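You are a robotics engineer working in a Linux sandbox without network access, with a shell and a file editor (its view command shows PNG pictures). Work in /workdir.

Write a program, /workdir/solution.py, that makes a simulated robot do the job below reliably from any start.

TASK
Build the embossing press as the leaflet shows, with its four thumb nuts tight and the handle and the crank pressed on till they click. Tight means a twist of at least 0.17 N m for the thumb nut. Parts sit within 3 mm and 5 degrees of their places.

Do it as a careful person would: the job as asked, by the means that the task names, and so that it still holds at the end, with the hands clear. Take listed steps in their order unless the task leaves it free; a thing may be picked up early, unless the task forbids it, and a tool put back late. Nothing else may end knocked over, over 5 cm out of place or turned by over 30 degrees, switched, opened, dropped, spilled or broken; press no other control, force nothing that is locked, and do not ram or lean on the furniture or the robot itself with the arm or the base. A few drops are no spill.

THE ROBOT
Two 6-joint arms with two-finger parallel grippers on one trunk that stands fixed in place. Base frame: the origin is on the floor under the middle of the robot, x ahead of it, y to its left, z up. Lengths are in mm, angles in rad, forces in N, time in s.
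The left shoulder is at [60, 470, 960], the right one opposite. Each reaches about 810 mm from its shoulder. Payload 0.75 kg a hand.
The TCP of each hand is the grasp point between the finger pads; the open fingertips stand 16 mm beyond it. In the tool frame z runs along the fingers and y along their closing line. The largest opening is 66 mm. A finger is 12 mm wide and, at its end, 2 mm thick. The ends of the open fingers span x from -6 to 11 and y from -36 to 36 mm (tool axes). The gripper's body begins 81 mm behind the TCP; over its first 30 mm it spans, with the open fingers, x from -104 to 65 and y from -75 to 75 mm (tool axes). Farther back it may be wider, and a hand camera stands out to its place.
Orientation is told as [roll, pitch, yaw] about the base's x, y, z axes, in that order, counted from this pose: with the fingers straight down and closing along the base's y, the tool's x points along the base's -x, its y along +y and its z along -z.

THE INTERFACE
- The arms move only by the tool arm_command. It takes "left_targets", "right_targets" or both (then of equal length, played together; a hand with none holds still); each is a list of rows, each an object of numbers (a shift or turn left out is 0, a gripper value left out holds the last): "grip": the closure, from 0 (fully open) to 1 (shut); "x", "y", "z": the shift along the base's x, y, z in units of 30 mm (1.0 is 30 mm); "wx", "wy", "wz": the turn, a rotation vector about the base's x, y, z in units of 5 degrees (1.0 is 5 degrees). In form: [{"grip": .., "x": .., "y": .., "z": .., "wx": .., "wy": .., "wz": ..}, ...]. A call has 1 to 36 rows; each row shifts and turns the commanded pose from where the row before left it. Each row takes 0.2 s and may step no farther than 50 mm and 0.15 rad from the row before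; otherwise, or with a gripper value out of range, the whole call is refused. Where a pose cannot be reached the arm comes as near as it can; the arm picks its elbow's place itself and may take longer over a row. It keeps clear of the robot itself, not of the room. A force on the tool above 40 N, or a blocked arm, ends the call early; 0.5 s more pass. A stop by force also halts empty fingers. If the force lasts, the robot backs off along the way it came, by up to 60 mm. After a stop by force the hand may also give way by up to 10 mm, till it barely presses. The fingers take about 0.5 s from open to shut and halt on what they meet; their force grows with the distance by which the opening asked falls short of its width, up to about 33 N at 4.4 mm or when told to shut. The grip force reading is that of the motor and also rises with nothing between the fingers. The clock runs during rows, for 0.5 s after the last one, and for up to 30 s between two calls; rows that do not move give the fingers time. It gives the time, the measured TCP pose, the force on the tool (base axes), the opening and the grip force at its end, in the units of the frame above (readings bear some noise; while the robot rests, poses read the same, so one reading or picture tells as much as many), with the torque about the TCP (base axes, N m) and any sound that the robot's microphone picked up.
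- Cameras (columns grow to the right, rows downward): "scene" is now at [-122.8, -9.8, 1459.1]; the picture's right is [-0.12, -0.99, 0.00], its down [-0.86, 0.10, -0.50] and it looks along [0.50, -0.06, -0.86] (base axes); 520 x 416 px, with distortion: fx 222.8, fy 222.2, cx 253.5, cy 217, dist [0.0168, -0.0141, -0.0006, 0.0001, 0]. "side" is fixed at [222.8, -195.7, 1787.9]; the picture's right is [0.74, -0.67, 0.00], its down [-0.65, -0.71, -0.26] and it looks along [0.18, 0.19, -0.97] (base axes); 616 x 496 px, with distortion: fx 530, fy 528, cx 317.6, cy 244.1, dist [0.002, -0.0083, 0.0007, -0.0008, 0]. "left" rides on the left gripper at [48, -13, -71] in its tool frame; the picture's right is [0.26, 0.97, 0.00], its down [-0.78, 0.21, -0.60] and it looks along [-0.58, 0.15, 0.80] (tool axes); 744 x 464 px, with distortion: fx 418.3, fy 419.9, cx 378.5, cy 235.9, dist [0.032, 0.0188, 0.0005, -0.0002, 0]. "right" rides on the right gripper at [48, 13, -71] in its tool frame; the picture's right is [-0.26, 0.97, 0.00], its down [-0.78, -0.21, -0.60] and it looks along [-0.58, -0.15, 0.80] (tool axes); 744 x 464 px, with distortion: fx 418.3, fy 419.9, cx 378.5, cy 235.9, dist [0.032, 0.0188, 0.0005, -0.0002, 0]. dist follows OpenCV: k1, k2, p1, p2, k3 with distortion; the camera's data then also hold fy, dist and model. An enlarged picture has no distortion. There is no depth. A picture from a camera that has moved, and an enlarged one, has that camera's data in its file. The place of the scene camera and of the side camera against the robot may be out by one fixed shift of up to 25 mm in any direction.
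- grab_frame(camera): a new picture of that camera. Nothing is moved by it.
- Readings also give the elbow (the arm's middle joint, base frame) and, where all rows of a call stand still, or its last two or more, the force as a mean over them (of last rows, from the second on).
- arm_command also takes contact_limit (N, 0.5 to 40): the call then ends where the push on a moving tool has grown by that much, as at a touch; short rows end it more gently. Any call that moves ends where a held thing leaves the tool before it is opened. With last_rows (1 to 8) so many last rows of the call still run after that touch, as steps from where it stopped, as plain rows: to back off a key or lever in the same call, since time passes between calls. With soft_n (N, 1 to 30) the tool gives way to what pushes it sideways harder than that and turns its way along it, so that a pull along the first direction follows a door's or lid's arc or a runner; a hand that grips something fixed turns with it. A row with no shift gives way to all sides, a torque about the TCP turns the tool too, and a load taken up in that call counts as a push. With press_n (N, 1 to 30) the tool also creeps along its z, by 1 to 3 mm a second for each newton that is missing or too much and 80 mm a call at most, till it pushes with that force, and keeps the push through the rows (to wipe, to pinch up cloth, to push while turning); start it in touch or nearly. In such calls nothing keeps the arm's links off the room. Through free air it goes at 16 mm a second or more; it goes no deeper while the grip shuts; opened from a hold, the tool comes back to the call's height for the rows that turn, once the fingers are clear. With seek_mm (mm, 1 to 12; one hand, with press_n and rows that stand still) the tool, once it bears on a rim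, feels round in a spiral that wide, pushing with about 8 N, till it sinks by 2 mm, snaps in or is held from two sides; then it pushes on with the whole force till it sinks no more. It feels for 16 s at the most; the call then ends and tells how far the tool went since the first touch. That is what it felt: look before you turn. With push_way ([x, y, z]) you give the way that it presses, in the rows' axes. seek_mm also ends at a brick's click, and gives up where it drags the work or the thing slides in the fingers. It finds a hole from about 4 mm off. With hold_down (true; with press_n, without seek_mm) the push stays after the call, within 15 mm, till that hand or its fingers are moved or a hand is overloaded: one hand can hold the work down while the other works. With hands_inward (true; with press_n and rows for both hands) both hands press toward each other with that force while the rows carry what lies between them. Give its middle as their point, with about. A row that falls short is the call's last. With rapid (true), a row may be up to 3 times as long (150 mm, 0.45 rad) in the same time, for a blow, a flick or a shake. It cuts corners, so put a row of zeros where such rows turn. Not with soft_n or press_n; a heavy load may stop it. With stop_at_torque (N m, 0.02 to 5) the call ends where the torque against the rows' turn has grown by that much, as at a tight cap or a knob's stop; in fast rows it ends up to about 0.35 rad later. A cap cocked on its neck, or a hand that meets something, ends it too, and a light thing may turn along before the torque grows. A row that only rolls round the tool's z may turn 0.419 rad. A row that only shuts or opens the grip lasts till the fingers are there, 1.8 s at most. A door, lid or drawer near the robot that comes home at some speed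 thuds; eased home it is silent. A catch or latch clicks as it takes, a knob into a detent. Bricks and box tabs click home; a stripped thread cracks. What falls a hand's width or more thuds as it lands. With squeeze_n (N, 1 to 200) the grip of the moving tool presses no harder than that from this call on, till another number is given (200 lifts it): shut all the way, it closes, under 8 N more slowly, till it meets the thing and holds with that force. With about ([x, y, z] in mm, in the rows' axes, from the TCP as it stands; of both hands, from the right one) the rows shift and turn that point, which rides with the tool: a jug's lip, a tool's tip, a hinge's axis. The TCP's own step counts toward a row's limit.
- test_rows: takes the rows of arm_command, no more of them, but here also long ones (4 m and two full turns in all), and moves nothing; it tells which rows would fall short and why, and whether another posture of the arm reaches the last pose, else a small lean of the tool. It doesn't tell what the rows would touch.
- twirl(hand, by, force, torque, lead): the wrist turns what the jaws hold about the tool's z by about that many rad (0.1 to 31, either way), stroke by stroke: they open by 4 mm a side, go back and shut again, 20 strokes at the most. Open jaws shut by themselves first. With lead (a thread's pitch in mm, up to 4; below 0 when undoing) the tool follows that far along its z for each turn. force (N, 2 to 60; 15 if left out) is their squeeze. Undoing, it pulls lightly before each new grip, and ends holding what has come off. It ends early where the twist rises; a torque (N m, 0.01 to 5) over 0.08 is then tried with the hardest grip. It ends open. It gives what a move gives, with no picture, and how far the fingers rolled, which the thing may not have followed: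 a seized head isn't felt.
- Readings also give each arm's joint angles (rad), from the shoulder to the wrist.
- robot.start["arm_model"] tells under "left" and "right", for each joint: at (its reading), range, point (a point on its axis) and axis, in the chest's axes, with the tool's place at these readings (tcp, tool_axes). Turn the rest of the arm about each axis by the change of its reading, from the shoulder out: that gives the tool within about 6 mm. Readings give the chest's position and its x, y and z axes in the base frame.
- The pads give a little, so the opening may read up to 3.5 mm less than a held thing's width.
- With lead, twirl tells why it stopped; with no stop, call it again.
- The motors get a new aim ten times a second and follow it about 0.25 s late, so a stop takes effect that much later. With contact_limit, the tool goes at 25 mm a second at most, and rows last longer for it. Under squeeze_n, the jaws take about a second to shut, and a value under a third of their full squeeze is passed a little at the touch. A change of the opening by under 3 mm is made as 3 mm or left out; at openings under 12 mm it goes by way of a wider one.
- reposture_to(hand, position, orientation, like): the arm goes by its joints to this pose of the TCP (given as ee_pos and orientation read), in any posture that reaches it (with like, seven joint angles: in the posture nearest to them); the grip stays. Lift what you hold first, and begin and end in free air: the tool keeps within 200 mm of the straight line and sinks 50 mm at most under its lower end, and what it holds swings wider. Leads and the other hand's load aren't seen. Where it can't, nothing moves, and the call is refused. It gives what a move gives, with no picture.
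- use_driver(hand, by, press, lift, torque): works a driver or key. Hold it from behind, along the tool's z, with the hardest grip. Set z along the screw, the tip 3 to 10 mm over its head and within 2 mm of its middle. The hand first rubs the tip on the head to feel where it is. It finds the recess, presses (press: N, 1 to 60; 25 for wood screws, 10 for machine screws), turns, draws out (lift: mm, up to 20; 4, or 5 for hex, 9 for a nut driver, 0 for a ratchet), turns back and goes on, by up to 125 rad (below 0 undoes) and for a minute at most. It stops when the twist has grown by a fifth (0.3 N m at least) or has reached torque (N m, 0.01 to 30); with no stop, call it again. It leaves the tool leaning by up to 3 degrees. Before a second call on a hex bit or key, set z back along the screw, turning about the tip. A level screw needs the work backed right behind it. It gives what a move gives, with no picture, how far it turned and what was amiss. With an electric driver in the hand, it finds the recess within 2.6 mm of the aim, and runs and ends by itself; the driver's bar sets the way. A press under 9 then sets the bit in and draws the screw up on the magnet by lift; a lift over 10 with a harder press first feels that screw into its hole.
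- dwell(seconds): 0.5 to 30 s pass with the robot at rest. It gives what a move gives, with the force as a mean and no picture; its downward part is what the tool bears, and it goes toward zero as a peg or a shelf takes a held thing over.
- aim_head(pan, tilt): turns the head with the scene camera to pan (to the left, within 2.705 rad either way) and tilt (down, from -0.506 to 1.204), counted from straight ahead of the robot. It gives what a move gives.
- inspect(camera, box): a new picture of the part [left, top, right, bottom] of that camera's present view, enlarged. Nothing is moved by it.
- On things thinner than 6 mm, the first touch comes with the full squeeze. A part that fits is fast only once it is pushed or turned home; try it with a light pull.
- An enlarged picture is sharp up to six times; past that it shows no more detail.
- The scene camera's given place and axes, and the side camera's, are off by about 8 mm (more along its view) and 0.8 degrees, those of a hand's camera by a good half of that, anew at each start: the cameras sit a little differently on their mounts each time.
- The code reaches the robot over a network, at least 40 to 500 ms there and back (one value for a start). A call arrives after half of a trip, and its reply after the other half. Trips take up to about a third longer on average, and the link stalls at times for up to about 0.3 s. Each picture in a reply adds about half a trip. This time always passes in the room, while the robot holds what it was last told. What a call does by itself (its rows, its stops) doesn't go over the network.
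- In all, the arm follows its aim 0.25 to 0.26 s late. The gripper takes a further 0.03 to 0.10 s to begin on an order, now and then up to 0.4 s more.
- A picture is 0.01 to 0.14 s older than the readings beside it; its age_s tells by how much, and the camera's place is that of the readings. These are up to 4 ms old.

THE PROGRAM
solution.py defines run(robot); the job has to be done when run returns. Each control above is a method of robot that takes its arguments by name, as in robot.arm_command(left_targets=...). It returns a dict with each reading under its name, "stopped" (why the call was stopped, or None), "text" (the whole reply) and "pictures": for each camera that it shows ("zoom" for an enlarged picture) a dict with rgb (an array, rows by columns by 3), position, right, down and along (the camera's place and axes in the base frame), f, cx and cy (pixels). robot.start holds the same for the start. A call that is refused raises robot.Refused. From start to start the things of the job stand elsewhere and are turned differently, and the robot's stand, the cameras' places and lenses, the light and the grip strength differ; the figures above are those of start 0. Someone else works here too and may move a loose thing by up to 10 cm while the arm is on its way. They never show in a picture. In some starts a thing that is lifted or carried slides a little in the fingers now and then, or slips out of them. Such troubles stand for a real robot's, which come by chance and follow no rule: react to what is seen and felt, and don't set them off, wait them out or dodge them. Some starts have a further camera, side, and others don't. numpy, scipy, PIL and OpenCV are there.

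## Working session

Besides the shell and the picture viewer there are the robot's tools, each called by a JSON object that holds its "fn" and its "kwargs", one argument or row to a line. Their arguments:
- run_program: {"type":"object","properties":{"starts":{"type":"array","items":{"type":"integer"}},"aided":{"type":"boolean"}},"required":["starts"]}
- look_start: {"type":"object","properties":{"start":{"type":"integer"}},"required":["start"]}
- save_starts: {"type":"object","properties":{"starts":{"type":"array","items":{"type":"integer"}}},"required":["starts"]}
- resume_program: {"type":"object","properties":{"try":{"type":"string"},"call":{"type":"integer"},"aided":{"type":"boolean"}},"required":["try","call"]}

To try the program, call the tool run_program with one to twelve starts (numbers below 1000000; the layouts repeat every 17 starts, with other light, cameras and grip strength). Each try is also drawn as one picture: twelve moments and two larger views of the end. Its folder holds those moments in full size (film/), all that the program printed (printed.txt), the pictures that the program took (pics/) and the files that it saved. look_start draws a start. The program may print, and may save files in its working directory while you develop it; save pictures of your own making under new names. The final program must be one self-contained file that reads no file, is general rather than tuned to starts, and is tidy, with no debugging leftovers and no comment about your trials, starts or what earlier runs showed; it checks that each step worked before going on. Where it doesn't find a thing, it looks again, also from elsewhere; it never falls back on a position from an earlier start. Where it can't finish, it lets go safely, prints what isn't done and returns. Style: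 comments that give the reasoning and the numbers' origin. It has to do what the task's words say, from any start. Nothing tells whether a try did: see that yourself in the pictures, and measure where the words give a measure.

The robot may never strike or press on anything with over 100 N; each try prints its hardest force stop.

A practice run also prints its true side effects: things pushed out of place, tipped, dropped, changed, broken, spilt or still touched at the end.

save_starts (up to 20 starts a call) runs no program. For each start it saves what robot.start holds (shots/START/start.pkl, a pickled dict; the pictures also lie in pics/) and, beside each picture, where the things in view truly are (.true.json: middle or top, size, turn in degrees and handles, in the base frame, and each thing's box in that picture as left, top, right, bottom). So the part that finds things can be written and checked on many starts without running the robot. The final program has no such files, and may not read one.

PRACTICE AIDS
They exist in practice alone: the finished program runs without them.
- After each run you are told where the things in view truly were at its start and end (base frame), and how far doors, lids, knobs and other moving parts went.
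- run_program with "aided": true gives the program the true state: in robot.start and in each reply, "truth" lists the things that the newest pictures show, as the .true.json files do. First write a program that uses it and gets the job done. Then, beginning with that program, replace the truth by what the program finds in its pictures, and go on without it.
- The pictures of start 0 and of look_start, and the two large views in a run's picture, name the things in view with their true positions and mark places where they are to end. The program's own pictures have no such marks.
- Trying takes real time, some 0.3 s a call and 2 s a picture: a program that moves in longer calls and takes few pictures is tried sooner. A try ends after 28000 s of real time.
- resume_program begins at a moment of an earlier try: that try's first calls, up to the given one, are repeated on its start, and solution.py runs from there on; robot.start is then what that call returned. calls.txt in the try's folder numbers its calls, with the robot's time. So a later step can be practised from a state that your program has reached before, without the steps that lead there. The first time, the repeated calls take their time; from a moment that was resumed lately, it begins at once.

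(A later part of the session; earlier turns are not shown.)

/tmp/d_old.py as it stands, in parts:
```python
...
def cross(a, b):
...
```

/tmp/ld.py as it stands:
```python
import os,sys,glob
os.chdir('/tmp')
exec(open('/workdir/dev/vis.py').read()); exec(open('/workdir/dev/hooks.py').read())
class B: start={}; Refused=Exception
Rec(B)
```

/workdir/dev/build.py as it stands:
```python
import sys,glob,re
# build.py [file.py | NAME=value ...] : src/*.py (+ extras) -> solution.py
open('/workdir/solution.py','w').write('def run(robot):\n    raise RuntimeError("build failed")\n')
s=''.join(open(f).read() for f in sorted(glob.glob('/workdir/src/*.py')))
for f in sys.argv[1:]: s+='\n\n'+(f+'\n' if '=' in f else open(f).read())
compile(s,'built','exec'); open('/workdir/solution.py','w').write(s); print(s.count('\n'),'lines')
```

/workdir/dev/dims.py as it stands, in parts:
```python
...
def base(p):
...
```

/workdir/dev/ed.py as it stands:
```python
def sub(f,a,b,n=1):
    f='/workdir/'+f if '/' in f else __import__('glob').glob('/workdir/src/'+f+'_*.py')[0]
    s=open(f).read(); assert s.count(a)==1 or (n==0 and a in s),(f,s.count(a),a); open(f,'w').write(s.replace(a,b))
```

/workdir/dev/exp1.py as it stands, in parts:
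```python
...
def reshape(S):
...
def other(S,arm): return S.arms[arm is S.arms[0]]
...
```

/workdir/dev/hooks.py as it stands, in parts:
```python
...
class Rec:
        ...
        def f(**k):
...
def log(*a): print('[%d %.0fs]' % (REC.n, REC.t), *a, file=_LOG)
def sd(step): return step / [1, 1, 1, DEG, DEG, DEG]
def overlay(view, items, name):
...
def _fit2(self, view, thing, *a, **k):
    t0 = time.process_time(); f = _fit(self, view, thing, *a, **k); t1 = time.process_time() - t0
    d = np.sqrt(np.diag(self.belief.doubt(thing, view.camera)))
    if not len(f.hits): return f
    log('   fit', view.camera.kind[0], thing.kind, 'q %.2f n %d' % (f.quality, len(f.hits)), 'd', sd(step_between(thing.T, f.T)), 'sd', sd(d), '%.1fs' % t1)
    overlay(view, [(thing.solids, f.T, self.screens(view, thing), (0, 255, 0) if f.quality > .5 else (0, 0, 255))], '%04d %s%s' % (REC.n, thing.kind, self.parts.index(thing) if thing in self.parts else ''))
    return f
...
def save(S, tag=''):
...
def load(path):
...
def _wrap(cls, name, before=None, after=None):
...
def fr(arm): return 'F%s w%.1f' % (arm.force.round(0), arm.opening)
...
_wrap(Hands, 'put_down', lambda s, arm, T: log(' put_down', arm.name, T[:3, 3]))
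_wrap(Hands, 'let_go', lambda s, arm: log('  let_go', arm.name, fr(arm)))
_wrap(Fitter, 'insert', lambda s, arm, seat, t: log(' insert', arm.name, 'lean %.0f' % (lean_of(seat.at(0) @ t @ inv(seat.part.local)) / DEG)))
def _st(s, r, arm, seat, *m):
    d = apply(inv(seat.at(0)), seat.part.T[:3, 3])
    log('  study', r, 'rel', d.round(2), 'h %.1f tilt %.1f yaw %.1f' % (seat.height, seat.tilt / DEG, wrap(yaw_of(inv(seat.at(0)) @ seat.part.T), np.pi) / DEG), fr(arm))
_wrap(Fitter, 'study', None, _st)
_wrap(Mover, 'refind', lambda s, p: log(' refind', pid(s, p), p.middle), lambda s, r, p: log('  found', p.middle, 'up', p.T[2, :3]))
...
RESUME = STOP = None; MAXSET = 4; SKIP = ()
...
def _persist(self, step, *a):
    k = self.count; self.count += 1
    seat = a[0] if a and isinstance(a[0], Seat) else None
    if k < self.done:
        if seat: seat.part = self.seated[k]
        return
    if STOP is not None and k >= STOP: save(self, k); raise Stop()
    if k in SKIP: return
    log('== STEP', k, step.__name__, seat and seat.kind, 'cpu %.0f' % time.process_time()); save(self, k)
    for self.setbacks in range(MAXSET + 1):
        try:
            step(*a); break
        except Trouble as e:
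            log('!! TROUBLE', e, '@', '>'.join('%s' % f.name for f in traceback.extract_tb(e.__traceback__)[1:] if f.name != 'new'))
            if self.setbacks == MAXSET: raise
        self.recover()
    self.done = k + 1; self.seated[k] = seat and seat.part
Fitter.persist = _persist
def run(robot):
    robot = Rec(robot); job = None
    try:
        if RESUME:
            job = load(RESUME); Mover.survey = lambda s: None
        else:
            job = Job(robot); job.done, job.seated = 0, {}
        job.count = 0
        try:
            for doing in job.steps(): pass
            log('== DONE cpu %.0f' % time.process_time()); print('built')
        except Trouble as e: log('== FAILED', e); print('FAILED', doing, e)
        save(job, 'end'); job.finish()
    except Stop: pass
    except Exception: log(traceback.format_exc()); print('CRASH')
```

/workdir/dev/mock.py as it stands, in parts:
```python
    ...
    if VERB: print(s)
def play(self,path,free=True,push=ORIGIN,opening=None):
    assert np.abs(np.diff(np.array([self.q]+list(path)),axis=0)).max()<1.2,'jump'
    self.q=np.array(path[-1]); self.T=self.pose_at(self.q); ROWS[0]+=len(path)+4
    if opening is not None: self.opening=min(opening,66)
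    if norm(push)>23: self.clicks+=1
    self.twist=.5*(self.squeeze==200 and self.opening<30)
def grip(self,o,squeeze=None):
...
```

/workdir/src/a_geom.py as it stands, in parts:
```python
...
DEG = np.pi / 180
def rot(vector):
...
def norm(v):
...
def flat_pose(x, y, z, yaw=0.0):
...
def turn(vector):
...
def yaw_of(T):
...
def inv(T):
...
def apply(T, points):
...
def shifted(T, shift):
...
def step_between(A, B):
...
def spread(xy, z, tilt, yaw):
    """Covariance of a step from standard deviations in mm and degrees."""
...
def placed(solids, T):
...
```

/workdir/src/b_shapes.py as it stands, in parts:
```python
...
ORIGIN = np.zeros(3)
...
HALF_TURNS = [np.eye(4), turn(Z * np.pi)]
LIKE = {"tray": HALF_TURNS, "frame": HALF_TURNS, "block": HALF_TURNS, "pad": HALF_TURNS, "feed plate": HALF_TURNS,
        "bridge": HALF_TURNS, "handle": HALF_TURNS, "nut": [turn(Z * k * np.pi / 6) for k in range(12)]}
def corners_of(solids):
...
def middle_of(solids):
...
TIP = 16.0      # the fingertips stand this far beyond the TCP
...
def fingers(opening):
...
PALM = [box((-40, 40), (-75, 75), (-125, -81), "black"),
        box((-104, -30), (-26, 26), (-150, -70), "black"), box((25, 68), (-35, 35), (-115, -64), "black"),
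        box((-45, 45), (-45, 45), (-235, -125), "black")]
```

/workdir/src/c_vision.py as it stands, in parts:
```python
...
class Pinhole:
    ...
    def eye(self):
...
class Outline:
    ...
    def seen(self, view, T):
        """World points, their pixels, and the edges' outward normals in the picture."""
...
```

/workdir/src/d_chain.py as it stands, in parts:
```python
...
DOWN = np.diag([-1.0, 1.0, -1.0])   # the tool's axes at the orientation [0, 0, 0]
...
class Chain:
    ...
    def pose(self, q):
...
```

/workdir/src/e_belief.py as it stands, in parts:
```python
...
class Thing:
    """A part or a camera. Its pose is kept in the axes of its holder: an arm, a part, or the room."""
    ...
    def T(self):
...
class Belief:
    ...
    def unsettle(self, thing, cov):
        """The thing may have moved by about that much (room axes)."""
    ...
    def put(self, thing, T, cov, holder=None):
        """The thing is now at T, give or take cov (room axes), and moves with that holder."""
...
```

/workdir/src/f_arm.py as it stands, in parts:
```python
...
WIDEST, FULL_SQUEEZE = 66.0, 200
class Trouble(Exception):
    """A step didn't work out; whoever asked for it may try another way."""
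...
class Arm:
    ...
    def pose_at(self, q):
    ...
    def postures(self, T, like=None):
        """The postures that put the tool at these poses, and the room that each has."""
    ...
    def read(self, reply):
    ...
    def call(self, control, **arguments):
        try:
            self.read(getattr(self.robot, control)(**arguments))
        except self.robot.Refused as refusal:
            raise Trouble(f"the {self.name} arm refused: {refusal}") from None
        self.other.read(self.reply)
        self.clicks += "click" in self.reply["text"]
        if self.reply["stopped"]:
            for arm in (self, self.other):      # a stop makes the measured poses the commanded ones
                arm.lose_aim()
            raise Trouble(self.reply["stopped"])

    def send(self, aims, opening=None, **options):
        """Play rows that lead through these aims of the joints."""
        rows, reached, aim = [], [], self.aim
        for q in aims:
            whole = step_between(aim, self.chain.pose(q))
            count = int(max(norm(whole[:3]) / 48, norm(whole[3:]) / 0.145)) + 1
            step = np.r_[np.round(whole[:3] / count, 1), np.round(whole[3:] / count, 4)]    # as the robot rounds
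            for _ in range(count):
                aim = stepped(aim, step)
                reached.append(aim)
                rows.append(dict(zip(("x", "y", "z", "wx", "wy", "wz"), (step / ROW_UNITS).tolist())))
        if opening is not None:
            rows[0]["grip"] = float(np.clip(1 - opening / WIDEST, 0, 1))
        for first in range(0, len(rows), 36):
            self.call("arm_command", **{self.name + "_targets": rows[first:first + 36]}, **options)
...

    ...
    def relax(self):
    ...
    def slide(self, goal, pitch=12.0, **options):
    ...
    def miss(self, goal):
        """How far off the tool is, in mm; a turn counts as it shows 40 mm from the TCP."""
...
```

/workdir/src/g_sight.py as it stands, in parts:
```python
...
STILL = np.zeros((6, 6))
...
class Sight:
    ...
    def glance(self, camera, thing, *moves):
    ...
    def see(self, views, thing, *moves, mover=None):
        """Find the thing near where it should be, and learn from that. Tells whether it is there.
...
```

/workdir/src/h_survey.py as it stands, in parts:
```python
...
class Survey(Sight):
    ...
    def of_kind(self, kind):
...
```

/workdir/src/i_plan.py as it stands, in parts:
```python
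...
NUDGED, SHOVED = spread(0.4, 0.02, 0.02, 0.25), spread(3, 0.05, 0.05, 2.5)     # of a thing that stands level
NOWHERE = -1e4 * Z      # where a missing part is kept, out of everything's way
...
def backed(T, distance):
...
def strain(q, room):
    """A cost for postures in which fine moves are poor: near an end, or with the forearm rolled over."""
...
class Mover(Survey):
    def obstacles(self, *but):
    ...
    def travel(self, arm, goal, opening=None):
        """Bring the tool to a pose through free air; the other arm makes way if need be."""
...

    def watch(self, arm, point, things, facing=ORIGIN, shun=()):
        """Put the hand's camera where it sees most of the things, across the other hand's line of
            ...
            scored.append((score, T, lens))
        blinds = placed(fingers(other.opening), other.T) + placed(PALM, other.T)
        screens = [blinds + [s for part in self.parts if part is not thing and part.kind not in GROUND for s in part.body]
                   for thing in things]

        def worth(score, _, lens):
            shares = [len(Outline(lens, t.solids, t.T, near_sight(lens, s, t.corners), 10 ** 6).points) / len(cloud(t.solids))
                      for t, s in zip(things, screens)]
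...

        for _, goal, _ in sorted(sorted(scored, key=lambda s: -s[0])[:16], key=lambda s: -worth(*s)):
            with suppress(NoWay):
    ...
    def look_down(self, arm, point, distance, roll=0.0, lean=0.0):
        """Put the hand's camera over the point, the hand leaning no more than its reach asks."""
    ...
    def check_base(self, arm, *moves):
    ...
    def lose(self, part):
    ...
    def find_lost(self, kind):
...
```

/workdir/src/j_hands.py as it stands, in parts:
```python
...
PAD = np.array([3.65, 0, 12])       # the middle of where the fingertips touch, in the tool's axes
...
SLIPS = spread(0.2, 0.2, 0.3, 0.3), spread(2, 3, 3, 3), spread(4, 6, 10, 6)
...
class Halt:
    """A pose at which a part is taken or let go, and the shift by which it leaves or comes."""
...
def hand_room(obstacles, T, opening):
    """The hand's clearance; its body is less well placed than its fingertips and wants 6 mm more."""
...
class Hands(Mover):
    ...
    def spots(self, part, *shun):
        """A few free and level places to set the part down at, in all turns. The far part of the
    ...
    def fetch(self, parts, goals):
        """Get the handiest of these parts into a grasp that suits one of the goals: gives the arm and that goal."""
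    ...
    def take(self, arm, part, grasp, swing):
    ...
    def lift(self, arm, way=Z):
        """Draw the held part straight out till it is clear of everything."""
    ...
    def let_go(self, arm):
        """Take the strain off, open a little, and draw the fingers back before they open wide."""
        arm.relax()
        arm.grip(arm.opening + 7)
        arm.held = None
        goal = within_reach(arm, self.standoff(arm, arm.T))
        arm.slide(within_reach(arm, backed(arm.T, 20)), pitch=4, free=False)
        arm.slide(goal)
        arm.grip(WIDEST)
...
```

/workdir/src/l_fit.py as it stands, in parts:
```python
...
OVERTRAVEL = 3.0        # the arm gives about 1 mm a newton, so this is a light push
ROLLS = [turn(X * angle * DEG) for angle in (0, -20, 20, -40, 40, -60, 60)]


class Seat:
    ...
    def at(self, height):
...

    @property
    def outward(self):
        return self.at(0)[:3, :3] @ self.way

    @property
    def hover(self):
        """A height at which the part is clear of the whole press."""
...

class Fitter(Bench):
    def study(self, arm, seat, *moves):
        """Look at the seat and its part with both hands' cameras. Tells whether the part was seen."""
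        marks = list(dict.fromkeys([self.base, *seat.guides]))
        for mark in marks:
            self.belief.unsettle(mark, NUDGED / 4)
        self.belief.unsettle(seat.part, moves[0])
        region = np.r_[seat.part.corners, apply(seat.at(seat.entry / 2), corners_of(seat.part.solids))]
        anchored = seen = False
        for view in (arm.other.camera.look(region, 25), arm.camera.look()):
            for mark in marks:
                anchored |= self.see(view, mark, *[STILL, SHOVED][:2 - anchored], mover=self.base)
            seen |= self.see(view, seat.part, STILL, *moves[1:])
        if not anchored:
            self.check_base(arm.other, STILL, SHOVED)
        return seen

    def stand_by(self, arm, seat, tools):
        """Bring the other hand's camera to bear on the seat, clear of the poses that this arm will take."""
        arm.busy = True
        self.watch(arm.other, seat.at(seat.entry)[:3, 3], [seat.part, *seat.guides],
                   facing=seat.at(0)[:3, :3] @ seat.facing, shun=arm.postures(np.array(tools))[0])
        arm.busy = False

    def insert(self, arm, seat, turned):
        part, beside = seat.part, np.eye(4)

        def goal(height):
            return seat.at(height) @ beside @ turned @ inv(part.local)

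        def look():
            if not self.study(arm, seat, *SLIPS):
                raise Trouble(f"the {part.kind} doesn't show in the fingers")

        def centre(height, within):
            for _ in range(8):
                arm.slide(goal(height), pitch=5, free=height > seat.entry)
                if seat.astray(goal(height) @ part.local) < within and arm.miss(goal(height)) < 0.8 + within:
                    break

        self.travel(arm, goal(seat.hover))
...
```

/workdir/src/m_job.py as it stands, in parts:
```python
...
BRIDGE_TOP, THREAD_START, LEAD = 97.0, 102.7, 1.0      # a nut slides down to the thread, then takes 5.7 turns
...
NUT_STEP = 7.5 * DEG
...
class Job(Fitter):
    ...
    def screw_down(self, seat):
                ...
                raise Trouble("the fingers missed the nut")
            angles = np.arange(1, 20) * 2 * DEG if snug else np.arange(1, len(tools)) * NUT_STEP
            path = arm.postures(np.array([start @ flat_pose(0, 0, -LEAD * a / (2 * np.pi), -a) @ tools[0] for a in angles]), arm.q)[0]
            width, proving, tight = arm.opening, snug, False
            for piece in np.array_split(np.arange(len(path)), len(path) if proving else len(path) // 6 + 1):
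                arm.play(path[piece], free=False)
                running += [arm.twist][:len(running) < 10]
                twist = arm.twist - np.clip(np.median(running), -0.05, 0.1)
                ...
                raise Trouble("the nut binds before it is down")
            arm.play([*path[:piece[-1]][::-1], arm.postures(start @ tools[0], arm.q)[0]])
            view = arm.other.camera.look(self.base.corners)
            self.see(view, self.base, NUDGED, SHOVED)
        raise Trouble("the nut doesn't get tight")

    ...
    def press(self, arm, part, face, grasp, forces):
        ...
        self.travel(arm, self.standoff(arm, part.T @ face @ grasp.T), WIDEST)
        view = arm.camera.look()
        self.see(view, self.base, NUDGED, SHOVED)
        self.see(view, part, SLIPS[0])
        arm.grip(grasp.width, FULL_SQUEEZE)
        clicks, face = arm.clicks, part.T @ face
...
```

```bash
cd /workdir; cat > /tmp/t.py <<'E'
exec(open('/tmp/ld.py').read())
import matplotlib; matplotlib.use('Agg'); import matplotlib.pyplot as plt
E
python /tmp/t.py 2>&1 | tail -1; cat > /tmp/t.py <<'E'
exec(open('/tmp/ld.py').read())
np.set_printoptions(precision=2)
R=[pickle.load(open(f,'rb')) for f in sorted(glob.glob('/workdir/runs/044*/track.pkl'))]
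import collections
E=collections.defaultdict(list)
for D in R:
    last=None;k=0
    for d in D:
        k=k+1 if d['tag']==last else 0; last=d['tag']
        if d['goal'] is not None and last!='stair': E[last,min(k,3)].append(sd(step_between(d['goal'],d['T'])))
for k,v in E.items():
    v=np.array(v); l=norm(v[:,:2]); print(k,len(v),'lat',np.percentile(l,[25,50,75,95]),'z %.2f+-%.2f'%(v[:,2].mean(),v[:,2].std()),'rot',v[:,3:].std(0))
np.set_printoptions(precision=1)
D=R[0]; S=[d for d in D if d['tag']=='stair' and d['arm']=='right']
for d in S[::1]: print((d['aim']-S[0]['aim'])*1e3,(d['q']-S[0]['q'])*1e3,(d['q']+d['sag']-d['aim'])*1e3)
E
python /tmp/t.py
```

```text
ModuleNotFoundError: No module named 'matplotlib'
('far', 0) 36 lat [  1.15   1.68   2.72 412.81] z 40.32+-76.32 rot [ 5.52  5.42 28.63]
('down', 0) 32 lat [0.53 0.95 1.76 3.28] z 0.31+-1.90 rot [0.19 0.16 0.2 ]
('centre', 0) 32 lat [0.43 0.78 1.03 1.83] z -0.10+-1.14 rot [0.16 0.13 0.13]
('centre', 1) 32 lat [0.57 0.77 1.04 2.09] z -0.75+-1.56 rot [0.2  0.13 0.15]
('centre', 2) 32 lat [0.57 0.72 0.98 1.27] z 0.05+-1.60 rot [0.15 0.15 0.17]
('centre', 3) 96 lat [0.34 0.58 0.81 1.19] z -0.22+-0.94 rot [0.14 0.14 0.11]
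('cdesc', 0) 32 lat [0.47 0.64 1.   1.21] z -0.59+-1.73 rot [0.15 0.12 0.13]
('cdesc2', 0) 32 lat [0.39 0.66 0.92 1.34] z 0.65+-1.43 rot [0.19 0.15 0.13]
('up', 0) 64 lat [0.54 0.87 1.18 1.76] z -0.69+-1.85 rot [0.22 0.19 0.17]
('creep', 0) 32 lat [0.38 0.58 0.91 1.45] z 0.92+-2.30 rot [0.22 0.16 0.19]
('creep', 1) 32 lat [0.27 0.52 0.84 1.46] z 0.81+-1.23 rot [0.17 0.1  0.13]
('creep', 2) 32 lat [0.36 0.63 0.86 1.2 ] z -0.17+-1.66 rot [0.14 0.13 0.12]
('creep', 3) 320 lat [0.39 0.59 0.85 1.39] z 0.03+-1.38 rot [0.16 0.13 0.15]
('peck', 0) 32 lat [0.35 0.57 0.92 1.35] z -0.97+-1.48 rot [0.15 0.12 0.14]
('peck', 1) 32 lat [0.27 0.49 0.74 1.26] z -0.14+-1.27 rot [0.15 0.12 0.12]
('peck', 2) 32 lat [0.29 0.44 0.75 1.16] z 0.01+-1.49 rot [0.14 0.11 0.14]
('peck', 3) 96 lat [0.35 0.57 0.79 1.29] z 0.10+-1.41 rot [0.14 0.11 0.14]
('pdesc', 0) 32 lat [0.36 0.53 0.78 1.38] z 0.55+-1.30 rot [0.13 0.15 0.15]
('pdesc2', 0) 32 lat [0.36 0.55 0.74 1.24] z 0.42+-1.54 rot [0.17 0.14 0.15]
('far', 1) 4 lat [1.73 2.72 4.05 5.39] z -3.27+-1.11 rot [0.26 0.15 0.22]
[0. 0. 0. 0. 0. 0.] [0. 0. 0. 0. 0. 0.] [-0.9 11.9 -0.1 -0.4  7.7  2.5]
[0.8 1.9 1.8 1.  0.8 1.1] [ 0.3 -3.2  1.9 -0.1 -1.   0.3] [-1.4  6.8  0.  -1.6  5.8  1.7]
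[1.5 4.  2.9 1.9 2.1 2.2] [ 0.9 -2.1  0.3 -0.8 -6.   0.3] [-1.5  5.9 -2.7 -3.2 -0.4  0.6]
[2.2 6.2 4.2 3.  3.1 3.2] [ 0.5 -2.1  1.3  1.  -7.8 -0.5] [-2.6  3.6 -3.  -2.4 -3.3 -1.1]
[3.  8.  5.9 4.  4.  4.3] [ 0.8 -2.   1.9  4.2 -6.8 -1.3] [-3.2  1.9 -4.  -0.2 -3.1 -3. ]
[ 3.6 10.   7.7  5.   4.9  5.1] [ 0.8 -2.1  4.7  7.2 -4.2 -1.2] [-3.7 -0.1 -3.1  1.7 -1.4 -3.7]
[ 4.2 12.2  8.7  6.   6.1  6.1] [ 0.8 -2.1  4.7  7.2 -4.2 -1.2] [-4.4 -2.3 -4.1  0.8 -2.7 -4.7]
[ 5.  13.8 10.7  7.   6.9  7. ] [ 2.5 -3.   6.   7.2 -4.9  0.4] [-3.4 -4.9 -4.8 -0.1 -4.2 -4.2]
[ 5.7 16.2 11.7  8.   8.1  8.1] [ 5.2 -1.1  5.   4.7  0.4  5.8] [-1.4 -5.3 -6.8 -3.7 -0.1  0.3]
[ 6.5 18.2 13.2  9.   9.2  9.2] [ 5.5 -1.7 10.2  5.8 -2.3  5.4] [-1.9 -7.9 -3.1 -3.5 -3.8 -1.3]
[ 7.1 20.1 14.7 10.  10.2 10.1] [ 5.5 -1.4 11.1  6.6  7.   8.6] [-2.5 -9.5 -3.7 -3.8  4.5  1. ]
[ 7.8 21.8 16.9 11.  10.7 11. ] [ 5.6 -0.1 10.5  6.6  6.4  8.5] [ -3.1 -10.   -6.5  -4.8   3.3   0. ]
[ 8.5 24.2 17.7 11.9 12.1 12.2] [ 7.3 -0.3 15.   6.7  2.3  7.3] [ -2.1 -12.6  -2.8  -5.7  -2.1  -2.4]
[ 7.8 21.8 16.9 11.  10.7 11. ] [ 7.5 -0.6 15.4  6.7  2.   7.4] [ -1.2 -10.5  -1.6  -4.7  -1.   -1.1]
[ 7.1 20.1 14.7 10.  10.2 10.1] [ 7.5 -0.4 11.   5.8  8.9  8.7] [-0.5 -8.5 -3.8 -4.5  6.4  1.1]
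[ 6.5 18.2 13.2  9.   9.2  9.2] [6.6 1.2 8.8 7.8 5.  7.3] [-0.8 -5.  -4.4 -1.6  3.5  0.6]
[ 5.7 16.2 11.7  8.   8.1  8.1] [6.6 0.3 8.8 7.7 5.9 7.5] [ 0.  -4.  -3.  -0.6  5.5  2. ]
[ 5.  13.8 10.7  7.   6.9  7. ] [6.9 0.6 2.6 7.4 7.2 8.5] [ 1.  -1.2 -8.2  0.   7.9  3.9]
[ 4.2 12.2  8.7  6.   6.1  6.1] [6.9 0.6 2.6 7.4 7.2 8.5] [ 1.7  0.4 -6.1  1.   8.7  4.9]
[ 3.6 10.   7.7  5.   4.9  5.1] [ 6.6 -0.3  3.1  4.1  6.1  8.1] [ 2.1  1.6 -4.6 -1.3  8.9  5.5]
[3.  8.  5.9 4.  4.  4.3] [ 7.4 -0.9  4.3  2.7 -2.6  5.8] [ 3.5  3.  -1.6 -1.7  1.   4. ]
[2.2 6.2 4.2 3.  3.1 3.2] [ 6.6 -0.8  4.2  2.8 -2.8  6.9] [ 3.5  4.9 -0.1 -0.6  1.8  6.2]
[1.5 4.  2.9 1.9 2.1 2.2] [ 3.8 -0.4  3.1  3.3 -3.9  2. ] [1.4 7.5 0.1 1.  1.7 2.4]
[0.8 1.9 1.8 1.  0.8 1.1] [ 3.8 -0.4  3.1  3.3 -3.9  2. ] [2.1 9.6 1.2 1.9 3.  3.4]
[ 0.  0.  0.  0.  0. -0.] [ 3.1  0.1  2.8  0.1 -3.1  0.5] [ 2.2 12.   2.8 -0.3  4.5  3. ]
[-0.6 -2.1 -1.5 -1.1 -0.9 -0.9] [ 3.7 -2.1  2.4 -0.7 -8.3  1.5] [ 3.4 11.9  3.8 -0.   0.2  5. ]
[-1.2 -3.8 -3.2 -2.  -2.  -1.8] [ 3.3 -1.2  1.   0.3 -6.   1.5] [ 3.6 14.5  4.1  1.8  3.6  5.8]
[-1.9 -5.9 -4.7 -3.  -2.9 -2.7] [  3.1  -6.8   2.7   0.2 -10.    0. ] [ 4.1 11.   7.3  2.8  0.5  5.2]
[-2.7 -7.7 -6.6 -4.  -3.7 -3.8] [  2.7  -9.6   2.4  -1.5 -11.2  -2.3] [ 4.5 10.   8.9  2.1  0.1  4.1]
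[ -3.5 -10.   -7.6  -5.1  -4.9  -4.9] [  0.6 -11.6   0.2  -2.8 -12.9  -4.4] [ 3.2 10.4  7.7  1.8 -0.4  3. ]
[ -4.2 -12.1  -8.8  -6.   -6.2  -6. ] [  1.3 -12.6  -2.   -4.5 -16.7  -5. ] [ 4.5 11.4  6.7  1.  -2.9  3.5]
[ -4.8 -14.  -10.4  -7.   -7.1  -6.9] [ -1.  -15.1  -1.3  -4.2 -16.1  -6.1] [ 2.9 11.   9.   2.4 -1.3  3.4]
[ -5.5 -16.  -12.   -8.1  -8.1  -7.8] [ -0.9 -15.   -4.1  -4.5 -17.4  -8. ] [ 3.7 13.   7.8  3.2 -1.7  2.3]
[ -6.1 -17.9 -13.7  -9.1  -9.   -8.8] [ -1.1 -14.3  -6.4  -4.5 -15.8  -7.9] [ 4.1 15.6  7.1  4.1  0.8  3.4]
[ -6.9 -20.2 -14.6 -10.  -10.2 -10. ] [ -1.6 -21.2  -8.   -7.1 -24.1  -9.2] [ 4.4 11.   6.5  2.4 -6.3  3.3]
[ -7.6 -22.1 -16.3 -11.  -11.1 -10.9] [ -2.1 -20.  -14.4  -9.  -17.9  -8.4] [ 4.6 14.1  1.8  1.5  0.8  5. ]
[ -8.2 -23.9 -18.1 -12.  -12.  -11.9] [ -2.8 -19.4 -19.5  -9.5 -11.8  -8.9] [ 4.6 16.6 -1.6  2.   7.8  5.5]
[ -7.6 -22.1 -16.3 -11.  -11.1 -10.9] [ -2.8 -19.4 -19.5  -9.5 -11.8  -8.9] [ 3.9 14.7 -3.3  1.   6.9  4.5]
[ -6.9 -20.2 -14.6 -10.  -10.2 -10. ] [ -2.8 -21.  -16.7  -9.6 -17.6  -8.9] [ 3.2 11.3 -2.2 -0.1  0.2  3.6]
[ -6.1 -17.9 -13.7  -9.1  -9.   -8.8] [ -2.7 -20.6 -17.5 -10.5 -16.7  -8.6] [ 2.5  9.3 -4.  -1.9 -0.2  2.7]
[ -5.5 -16.  -12.   -8.1  -8.1  -7.8] [ -3.2 -20.9 -17.3 -10.9 -12.7  -9.5] [ 1.4  7.1 -5.5 -3.3  2.9  0.9]
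[ -4.8 -14.  -10.4  -7.   -7.1  -6.9] [ -3.  -21.  -17.1 -11.3 -13.7  -9.4] [ 0.9  5.  -6.9 -4.8  1.   0. ]
[ -4.2 -12.1  -8.8  -6.   -6.2  -6. ] [ -3.1 -21.9  -8.4  -4.7 -18.3  -9.8] [ 0.2  2.2  0.2  0.8 -4.6 -1.3]
[ -3.5 -10.   -7.6  -5.1  -4.9  -4.9] [ -2.9 -22.3  -5.4  -5.5 -18.2  -9.7] [-0.4 -0.2  2.  -0.9 -5.8 -2.3]
[-2.7 -7.7 -6.6 -4.  -3.7 -3.8] [ -2.  -21.7  -6.7  -7.2 -17.2  -6.5] [-0.2 -2.  -0.2 -3.7 -5.9 -0.2]
[-1.9 -5.9 -4.7 -3.  -2.9 -2.7] [ -2.2 -20.4  -9.4  -5.2  -7.5  -7.3] [-1.3 -2.5 -4.8 -2.6  3.  -2.1]
[-1.2 -3.8 -3.2 -2.  -2.  -1.8] [ -2.4 -21.   -7.4  -3.7  -6.2  -7.4] [-2.1 -5.2 -4.3 -2.2  3.3 -3.1]
[-0.6 -2.1 -1.5 -1.1 -0.9 -0.9] [ -1.7 -20.5  -5.8  -4.6 -10.2  -7.4] [-1.9 -6.4 -4.5 -4.  -1.7 -3.9]
[0. 0. 0. 0. 0. 0.] [ -1.5 -21.5  -4.5   1.7  -9.9  -5.4] [-2.5 -9.5 -4.6  1.3 -2.3 -2.8]
```

```bash
cd /workdir && cat > /tmp/t.py <<'E'
exec(open('/tmp/ld.py').read())
np.set_printoptions(precision=2)
R=[pickle.load(open(f,'rb')) for f in sorted(glob.glob('/workdir/runs/044*/track.pkl'))]
A=[d for D in R for d in D]
print('raw-q sd',np.std([d['raw']-d['q'] for d in A],0)*1e3)
S=[d for d in R[0] if d['tag']=='stair' and d['arm']=='right']
for d in S[33:43]: print((d['raw']-S[0]['raw'])*1e3)
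# residual in creep (all joints have a steady way): correlation between joints and in time
res=[];
for D in R:
    run=[]
    for d in D+[dict(tag='')]:
        if d['tag']=='creep': run.append((d['q']+d['sag']-d['aim'])*1e3)
        elif run: r=np.array(run[3:]); res.append(r-r.mean(0)); run=[]
res=np.array(res); f=res.reshape(-1,6); print(f.std(0)); print(np.corrcoef(f.T))
for lag in (1,2,3): print(lag,(res[:,lag:]*res[:,:-lag]).mean((0,1))/f.var(0))
print(res[0].T.round(1)); print(res[5].T.round(1))
E
python /tmp/t.py
```

```text
raw-q sd [0.66 0.99 1.56 0.87 1.32 0.99]
[ -1. -14.  -5.  -4. -16.  -9.]
[ -1. -21.  -7.  -7. -25.  -9.]
[ -1. -21. -12.  -9. -20.  -9.]
[ -3. -21. -17.  -9. -16.  -9.]
[ -3. -21. -17.  -9. -16.  -9.]
[ -3. -21. -15.  -9. -18.  -9.]
[ -3. -21. -17. -11. -18.  -9.]
[ -3. -21. -17. -11. -14.  -9.]
[ -3. -21. -15. -11. -16.  -9.]
[ -3. -21. -10.  -4. -16.  -9.]
[0.62 8.48 6.49 2.75 4.37 3.01]
[[ 1.   -0.02 -0.01 -0.19  0.02  0.02]
 [-0.02  1.   -0.4  -0.06  0.42  0.13]
 [-0.01 -0.4   1.   -0.03 -0.72  0.01]
 [-0.19 -0.06 -0.03  1.   -0.   -0.39]
 [ 0.02  0.42 -0.72 -0.    1.   -0.  ]
 [ 0.02  0.13  0.01 -0.39 -0.    1.  ]]
1 [0.54 0.44 0.27 0.34 0.26 0.25]
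2 [ 0.02 -0.09 -0.25 -0.33 -0.2  -0.28]
3 [-0.18 -0.26 -0.15 -0.31 -0.16 -0.18]
[[-0.5  0.4  1.1 -0.4 -0.6 -0.2 -0.   0.6  0.1 -0.5]
 [-1.6 -3.3  0.2 15.9 -0.1 -1.5  1.5 -2.7 -3.6 -5. ]
 [ 9.4 -2.7 -8.3 -5.4 -0.7  8.8  2.3 -1.7 -2.2  0.4]
 [ 0.1 -3.7 -4.3 -4.  -5.4 -0.9  5.7  4.9  3.7  3.8]
 [-3.1  0.5  7.3  4.5 -1.5 -3.  -0.7 -1.5 -0.6 -2. ]
 [-2.3 -3.5  1.9  5.3 -0.9 -5.  -0.7  1.5  2.   1.7]]
[[  0.4  -0.1  -0.3  -0.5  -0.6  -0.6  -0.4   0.3   0.6   1.3]
 [-13.6  -7.6  20.1  18.5   1.9  -8.9  -6.7  10.8  -3.3 -11.2]
 [ -3.3  -1.9  -7.6  -8.2   4.1  14.4  -3.4  -8.5   1.2  13.3]
 [  4.7   0.1  -3.3  -0.9  -2.3   0.9   0.4  -1.8  -0.4   2.4]
 [  1.    2.5   1.8   3.5  -2.5  -1.7   1.7   2.4  -4.3  -4.5]
 [ -2.2  -3.1   2.6   6.4   0.5  -3.3  -1.8  -0.9   0.1   1.7]]
```

```bash
cd /workdir && cat > /tmp/e.py <<'E'
exec(open('/workdir/dev/ed.py').read())
s=open('/workdir/src/l_fit.py').read()
s=s[:s.index('class Fitter')]+'''class Fitter(Bench):
    def study(self, arm, seat, *moves):
        """Look at the seat and its part with both hands' cameras. Tells whether the part was seen."""
        landmarks = [part for part in self.parts if part.holder is self.base and part.kind in ("frame", "bridge")]
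        marks = [mark for mark in dict.fromkeys([self.base, *landmarks, *seat.guides]) if mark is not seat.part]
        for mark in marks:
            self.belief.unsettle(mark, NUDGED / (4 if mark in (self.base, *seat.guides) else 16))
        self.belief.unsettle(seat.part, moves[0])
        region = np.r_[seat.part.corners, apply(seat.at(seat.entry / 2), corners_of(seat.part.solids))]
        views, anchored = [arm.other.camera.look(region, 25), arm.camera.look(region, 35)], False
        for mark in marks:
            anchored |= self.see(views, mark, *[STILL, SHOVED][:2 - anchored], mover=self.base)
        if not anchored:
            self.check_base(arm.other, STILL, SHOVED)
        return self.see(views, seat.part, STILL, *moves[1:])

    def stand_by(self, arm, seat, tools):
        """Bring the other hand's camera to bear on the seat, clear of the poses that this arm will take."""
        arm.busy = True
        self.watch(arm.other, seat.at(seat.entry)[:3, 3], [seat.part, *seat.guides],
                   facing=seat.at(0)[:3, :3] @ seat.facing, shun=arm.postures(np.array(tools))[0])
        arm.busy = False

    def insert(self, arm, seat, turned):
        part, beside = seat.part, np.eye(4)

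        def goal(height):
            return seat.at(height) @ beside @ turned @ inv(part.local)

        def astray(height):
            return seat.astray(goal(height) @ part.local)

        def look():
            if not self.study(arm, seat, *SLIPS):
                raise Trouble(f"the {part.kind} doesn't show in the fingers")

        def centre(height, within):
            """Each move ends about 0.6 mm off at random, so it is repeated till one ends well."""
            for _ in range(6 if height > seat.entry else 2):
                arm.slide(goal(height), pitch=5)
                if astray(height) < within and arm.miss(goal(height)) < 0.8 + within:
                    break

        self.travel(arm, goal(seat.hover))
        self.stand_by(arm, seat, [goal(seat.entry), goal(0), backed(goal(0), 60)])
        look()
        if hand_room(self.obstacles(part), goal(seat.short), arm.opening + 2) < -4:
            raise Trouble(f"the {part.kind} has slid in the fingers")
        if seat.hover > seat.entry + 20:
            centre(seat.hover - 6, 1.5)
            centre(seat.entry + 8, 1.5)
            look()
        height, end, riddles = seat.entry + 3.5, seat.short or -OVERTRAVEL, 0
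        for _ in range(12):
            centre(height, 0.6)
            look()
            if astray(height) > 0.8 and height > seat.entry:
                centre(height, 0.6)
            # A part that has snagged shows as a lag of the arm; further in, rubbing adds to that.
            for height, lag in zip(np.r_[np.arange(height - 9, end + 2, -12), end], [3.0] + [5.5] * 9):
                arm.slide(goal(height), pitch=2.5, free=False)
                if seat.height > height + lag:
                    break
            look()
            if seat.height < seat.short + seat.slack:
                return
            # If it snags although it looks centred, the pictures mislead: feel round in a widening spiral.
            riddles += astray(height) < 1.1
            beside = pose(rot(seat.way * 2.4 * riddles) @ Y * 0.45 * np.sqrt(max(riddles - 1, 0)))
            height = seat.height + 3.5
            arm.slide(shifted(arm.T, 3.5 * seat.outward), pitch=2.5, free=False)
        raise Trouble(f"the {part.kind} doesn't go in")

    def sits(self, arm, seat, *moves):
        """Whether the part, which has been let go at its seat, is in it."""
        if not self.study(arm, seat, *moves):
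            self.lose(seat.part)
        highest, steepest = (seat.entry - 1.5, 8 * DEG) if seat.snaps else (1.5, 4 * DEG)
        return -8 < seat.height < highest and seat.tilt < steepest and seat.aside < 2.5

    def mount(self, seat):
        """Bring a part into its seat, from wherever an earlier attempt has left it."""
        self.find_lost("base")
        if seat.part and seat.part.holder not in self.arms and seat.aside < 10:
            arm = min(self.arms, key=lambda a: norm(a.chain.shoulder - seat.at(0)[:3, 3]))
            if seat.part.holder is not self.base:       # it fell right over its seat
                self.belief.put(seat.part, seat.at(0), NUDGED, self.base)
            seat.part.lost = False
            self.look_down(arm, seat.part.middle, 220, self.chance.uniform(-1, 1))
            self.stand_by(arm, seat, [arm.T])
            with suppress(Trouble):
                if self.sits(arm, seat, SLIPS[0], spread(1, 4, 5, 3), spread(4, seat.entry / 2, 10, 8)):
                    return
        self.find_lost(seat.kind)
        parts = [arm.held for arm in self.arms if arm.held] or [seat.part]
        if parts == [None]:
            parts = [part for part in self.of_kind(seat.kind) if part.holder is None]
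        likes = ENTRIES.get(seat.kind) or LIKE.get(seat.kind, [np.eye(4)])
        goals = [Halt(seat.at(seat.short) @ like, seat.outward * (seat.hover - seat.short), spare=2) for like in likes]
        arm, halt = self.fetch(parts, goals)
        seat.part = arm.held
        self.insert(arm, seat, likes[goals.index(halt)])
        self.belief.put(seat.part, seat.at(seat.height * seat.snaps), spread(0.6, 0.2, 0.3, 0.8), self.base)
        self.let_go(arm)
        if not self.sits(arm, seat, SLIPS[0] * 9 * seat.snaps, spread(1, 4, 5, 3)):
            raise Trouble(f"the {seat.kind} doesn't sit")

    def recover(self):
        """After a setback: take the strain off, note a part that has fallen, and draw the hands clear."""
        for arm in self.arms:
            part, has_turned = arm.held, arm.grip_changed
            arm.busy, arm.width = False, arm.opening
            if part and arm.opening < 4:
                self.belief.put(part, part.T, SHOVED)
                part.lost, arm.held = True, None
            with suppress(Trouble):
                arm.relax()
                if arm.held:
                    on_shaft = part.kind == "crank" and norm(apply(inv(self.base.T), part.T[:3, 3]) - (92, 0, 44)) < 12
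                    self.lift(arm, self.base.T[:3, 0] if on_shaft else Z)
                    if has_turned or not self.glance(arm.camera, part, *SLIPS):
                        self.set_aside(arm)
                elif arm.opening < WIDEST - 5:
                    self.let_go(arm)

    def persist(self, step, *arguments):
        for self.setbacks in range(8):
            with suppress(Trouble):
                return step(*arguments)
            self.recover()
        return step(*arguments)
'''
s=s.replace('''ROLLS = [turn(X * angle * DEG) for angle in (0, -20, 20, -40, 40, -60, 60)]
''','''# Turns in which a part may also go in: a roller in any, and a feed plate as far as its pins' play allows.
ROLLS = [turn(X * angle * DEG) for angle in (0, -20, 20, -40, 40, -60, 60)]
ENTRIES = {"steel roller": ROLLS, "brass roller": ROLLS,
           "feed plate": [half @ turn(X * angle * DEG) for half in HALF_TURNS for angle in (0, -4, 4)]}
''').replace('''    @property
    def tilt(self):''','''    @property
    def aside(self):
        return norm(np.cross((self.part.T - self.at(0))[:3, 3], self.outward))

    @property
    def tilt(self):''')
open('/workdir/src/l_fit.py','w').write(s)
sub('f','''            raise Trouble(self.reply["stopped"])
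''','''            raise Trouble(self.reply["stopped"])
        if self.grip_changed:
            raise Trouble(f"the {self.held.kind} has turned in the fingers or left them")

    @property
    def grip_changed(self):
        return self.held is not None and abs(self.opening - self.width) > 2.5
''')
sub('f','''count = int(max(norm(whole[:3]) / 48, norm(whole[3:]) / 0.145)) + 1''','''count = int(max(norm(whole[:3]) / 48, norm(whole[3:]) / 0.145) / (3 if "rapid" in options else 1)) + 1''')
sub('j','''        arm.relax()
        arm.grip(arm.opening + 7)
        arm.held = None
''','''        arm.held = None
        arm.relax()
        arm.grip(arm.opening + 7)
''')
s=open('/workdir/src/j_hands.py').read()
s+='''
    def set_aside(self, arm):
        """Lay down a part whose place in the fingers isn't known: lower it at a free spot till it bears."""
        part = arm.held
        reach = norm(part.corners - apply(arm.T, PAD)).max()
        lowest = np.array([flat_pose(*apply(spot.T, middle_of(part.solids))[:2], spot.floor + TIP + 2, yaw_of(spot.T))
                           @ pose(axes=DOWN) for spot in self.spots(part)] + [shifted(arm.T, NOWHERE)])
        costs = sum(strain(*arm.postures(pose(Z * height) @ lowest)) for height in (0, reach))
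        goal = lowest[np.argmin(costs + 1e-3 * np.arange(len(costs)))]
        self.travel(arm, shifted(goal, Z * reach))
        for height in np.arange(0, reach, 6)[::-1]:
            arm.slide(shifted(goal, Z * height), pitch=3, free=False)
            if arm.T[2, 3] > goal[2, 3] + height + 5:
                break
        self.belief.put(part, part.T, SHOVED)
        part.lost = True
        self.let_go(arm)
'''
open('/workdir/src/j_hands.py','w').write(s)
# the observer should judge the view with the part at the seat's mouth
sub('i','''        blinds = placed(fingers(other.opening), other.T) + placed(PALM, other.T)
''','''        working = other.pose_at(shun[0])
        blinds = placed(fingers(other.opening) + PALM, working)
''')
sub('i','''                   for thing in things]

        def worth''','''                   for thing in things]
        things = [Thing(t.kind, working @ t.local) if t.holder is other else t for t in things]

        def worth''')
sub('i','def watch(self, arm, point, things, facing=ORIGIN, shun=()):','def watch(self, arm, point, things, facing, shun):')
sub('i','sorted(scored, key=lambda s: -s[0])[:16]','sorted(scored, key=lambda s: -s[0])[:30]')
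sub('m','''            for piece in np.array_split(np.arange(len(path)), len(path) if proving else len(path) // 6 + 1):
                arm.play(path[piece], free=False)
''','''            is_near = seat.height - LEAD * angles[-1] / (2 * np.pi) < BRIDGE_TOP - THREAD_START + 0.6
            for piece in np.array_split(np.arange(len(path)), len(path) if proving else is_near * len(path) // 3 + 1):
                arm.play(path[piece], free=False, rapid=True)
''')
sub('m','np.arange(1, len(tools)) * NUT_STEP','np.arange(2, len(tools), 2) * NUT_STEP')
sub('m','''            arm.play([*path[:piece[-1]][::-1], arm.postures(start @ tools[0], arm.q)[0]])
            view = arm.other.camera.look(self.base.corners)
            self.see(view, self.base, NUDGED, SHOVED)
''','''            arm.play([*path[:piece[-1]][::-1], arm.postures(start @ tools[0], arm.q)[0]], rapid=True)
            self.glance(arm.other.camera, self.base, NUDGED, SHOVED)
''')
sub('m','''        view = arm.camera.look()
        self.see(view, self.base, NUDGED, SHOVED)
        self.see(view, part, SLIPS[0])
''','''        views = [arm.camera.look()]
        self.see(views, self.base, NUDGED, SHOVED)
        self.see(views, part, SLIPS[0])
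''')
sub('dev/hooks.py',"""'%04d %s%s' % (REC.n, thing.kind, self.parts.index(thing) if thing in self.parts else '')""","""'%04d%s %s%s' % (REC.n, view.camera.kind[0], thing.kind, self.parts.index(thing) if thing in self.parts else '')""")
sub('dev/hooks.py',"""    overlay(view, [(thing""","""    if not (thing.kind in ('base', 'frame', 'bridge') and f.quality > .75): overlay(view, [(thing""")
sub('dev/hooks.py',"""            if self.setbacks == MAXSET: raise
""","""            if self.setbacks == MAXSET: raise
            save(self, 'trouble')
""")
sub('dev/hooks.py',"""job = load(RESUME); Mover.survey = lambda s: None""","""job = load(RESUME); Mover.survey = lambda s: None; job.recover()""")
sub('dev/hooks.py',"""_wrap(Hands, 'let_go',""","""_wrap(Hands, 'set_aside', lambda s, arm: log(' set_aside', arm.name))
_wrap(Hands, 'take', None, lambda s, r, arm, part, g, sw: setattr(arm, 'l0', part.local))
_wrap(Hands, 'let_go',""")
sub('dev/hooks.py',"""/ DEG), fr(arm))
_wrap(Fitter, 'study'""","""/ DEG), fr(arm),
        *(['SLID', sd(step_between(arm.l0, arm.held.local))] if arm.held and hasattr(arm, 'l0') and np.abs(sd(step_between(arm.l0, arm.held.local))).max() > 2.5 else []))
_wrap(Fitter, 'study'""")
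E
python /tmp/e.py; export OMP_NUM_THREADS=1; (ONLY="feed plate,crank,handle" python dev/mock.py 2 5 8 > /tmp/m1.txt 2>&1 &  python dev/mock.py 6 > /tmp/m2.txt 2>&1; wait); cat /tmp/m1.txt /tmp/m2.txt
```

```text
## 2 17s cpu 258s sim AT [370. -60.] -127 fee:R13>19(0.4) fee:R14>19(0.4) cra:L53>[328. 114.] cra:R22>45 press:L5 press:R60 han:L36>[355. 162.] han:L23>67 press:R0
## 5 44s cpu 294s sim blo:L0>[445. 165.] AT [350.  -5.] -122 fee:R13>17(0.2) fee:R14>17(0.3) cra:L0>[319. 222.] cra:R39(0.6)>[ 463. -135.] cra:R46>30 press:L0 press:R56 LACK10 han:L23(0.4)>68(0.5) press:L0
## 8 15s cpu 300s sim blo:L0>[340. 405.] han:L22>[523. 397.] AT [375. -40.] -126 fee:R13>17(0.2) fee:R13>17(0.3) cra:L52>[352. 150.] cra:R44(0.9)>23 press:L5 press:R64 han:L23>67 press:R0
## 6 25s cpu 726s sim blo:L0>[340. 405.] bas:R0 bas:R30 AT [399.  -9.] -125 fra:L0>0 fra:L8>7 blo:L15>15 blo:L15>15 ste:R20>0 blo:L0>0 blo:L7>8 bra:R0>0 pad:L0>0(-0.3) pad:L16>16 gua:L9>9 fee:R13>17(0.2) fee:R15>19(0.4) bri:R0>0 nut:L7>8 turn:L8/158 Traceback (most recent call last):
  File "/workdir/dev/mock.py", line 82, in <module>
    for s in J.steps():
             ~~~~~~~^^
  File "/workdir/src/m_job.py", line 171, in steps
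    self.persist(self.screw_down, seat)
    ~~~~~~~~~~~~^^^^^^^^^^^^^^^^^^^^^^^
  File "/workdir/dev/mock.py", line 53, in persist
    r=step(*a)
  File "/workdir/src/m_job.py", line 60, in screw_down
    arm.play(path[piece], free=False, rapid=True)
    ~~~~~~~~^^^^^^^^^^^^^^^^^^^^^^^^^^^^^^^^^^^^^
TypeError: play() got an unexpected keyword argument 'rapid'
```

```bash
cd /workdir && sed -i 's/def play(self,path,free=True,push=ORIGIN,opening=None):/def play(self,path,free=True,push=ORIGIN,opening=None,rapid=False):/' dev/mock.py && ONLY=nut python dev/mock.py 3 | cut -c1-400
python dev/build.py dev/hooks.py MAXSET=4 "SKIP=(19,20,21,22,23,24)"; export OMP_NUM_THREADS=1; (nohup python dev/mock.py 7 9 10 12 13 14 15 16 17 > /tmp/m1.txt 2>&1 &) ; df -h /workdir | tail -1
```

```text
## 3 14s cpu 706s sim blo:L8>[490. 165.] AT [385. -20.] -126 nut:L7>8 turn:L8/158 nut:L7>8 turn:R1/330 nut:L0>0 turn:L1/338 nut:L15>15 turn:R1/330 press:L0 press:R56 press:R0
2540 lines
/dev/vda        252G  3.3G   78G   5% /
```

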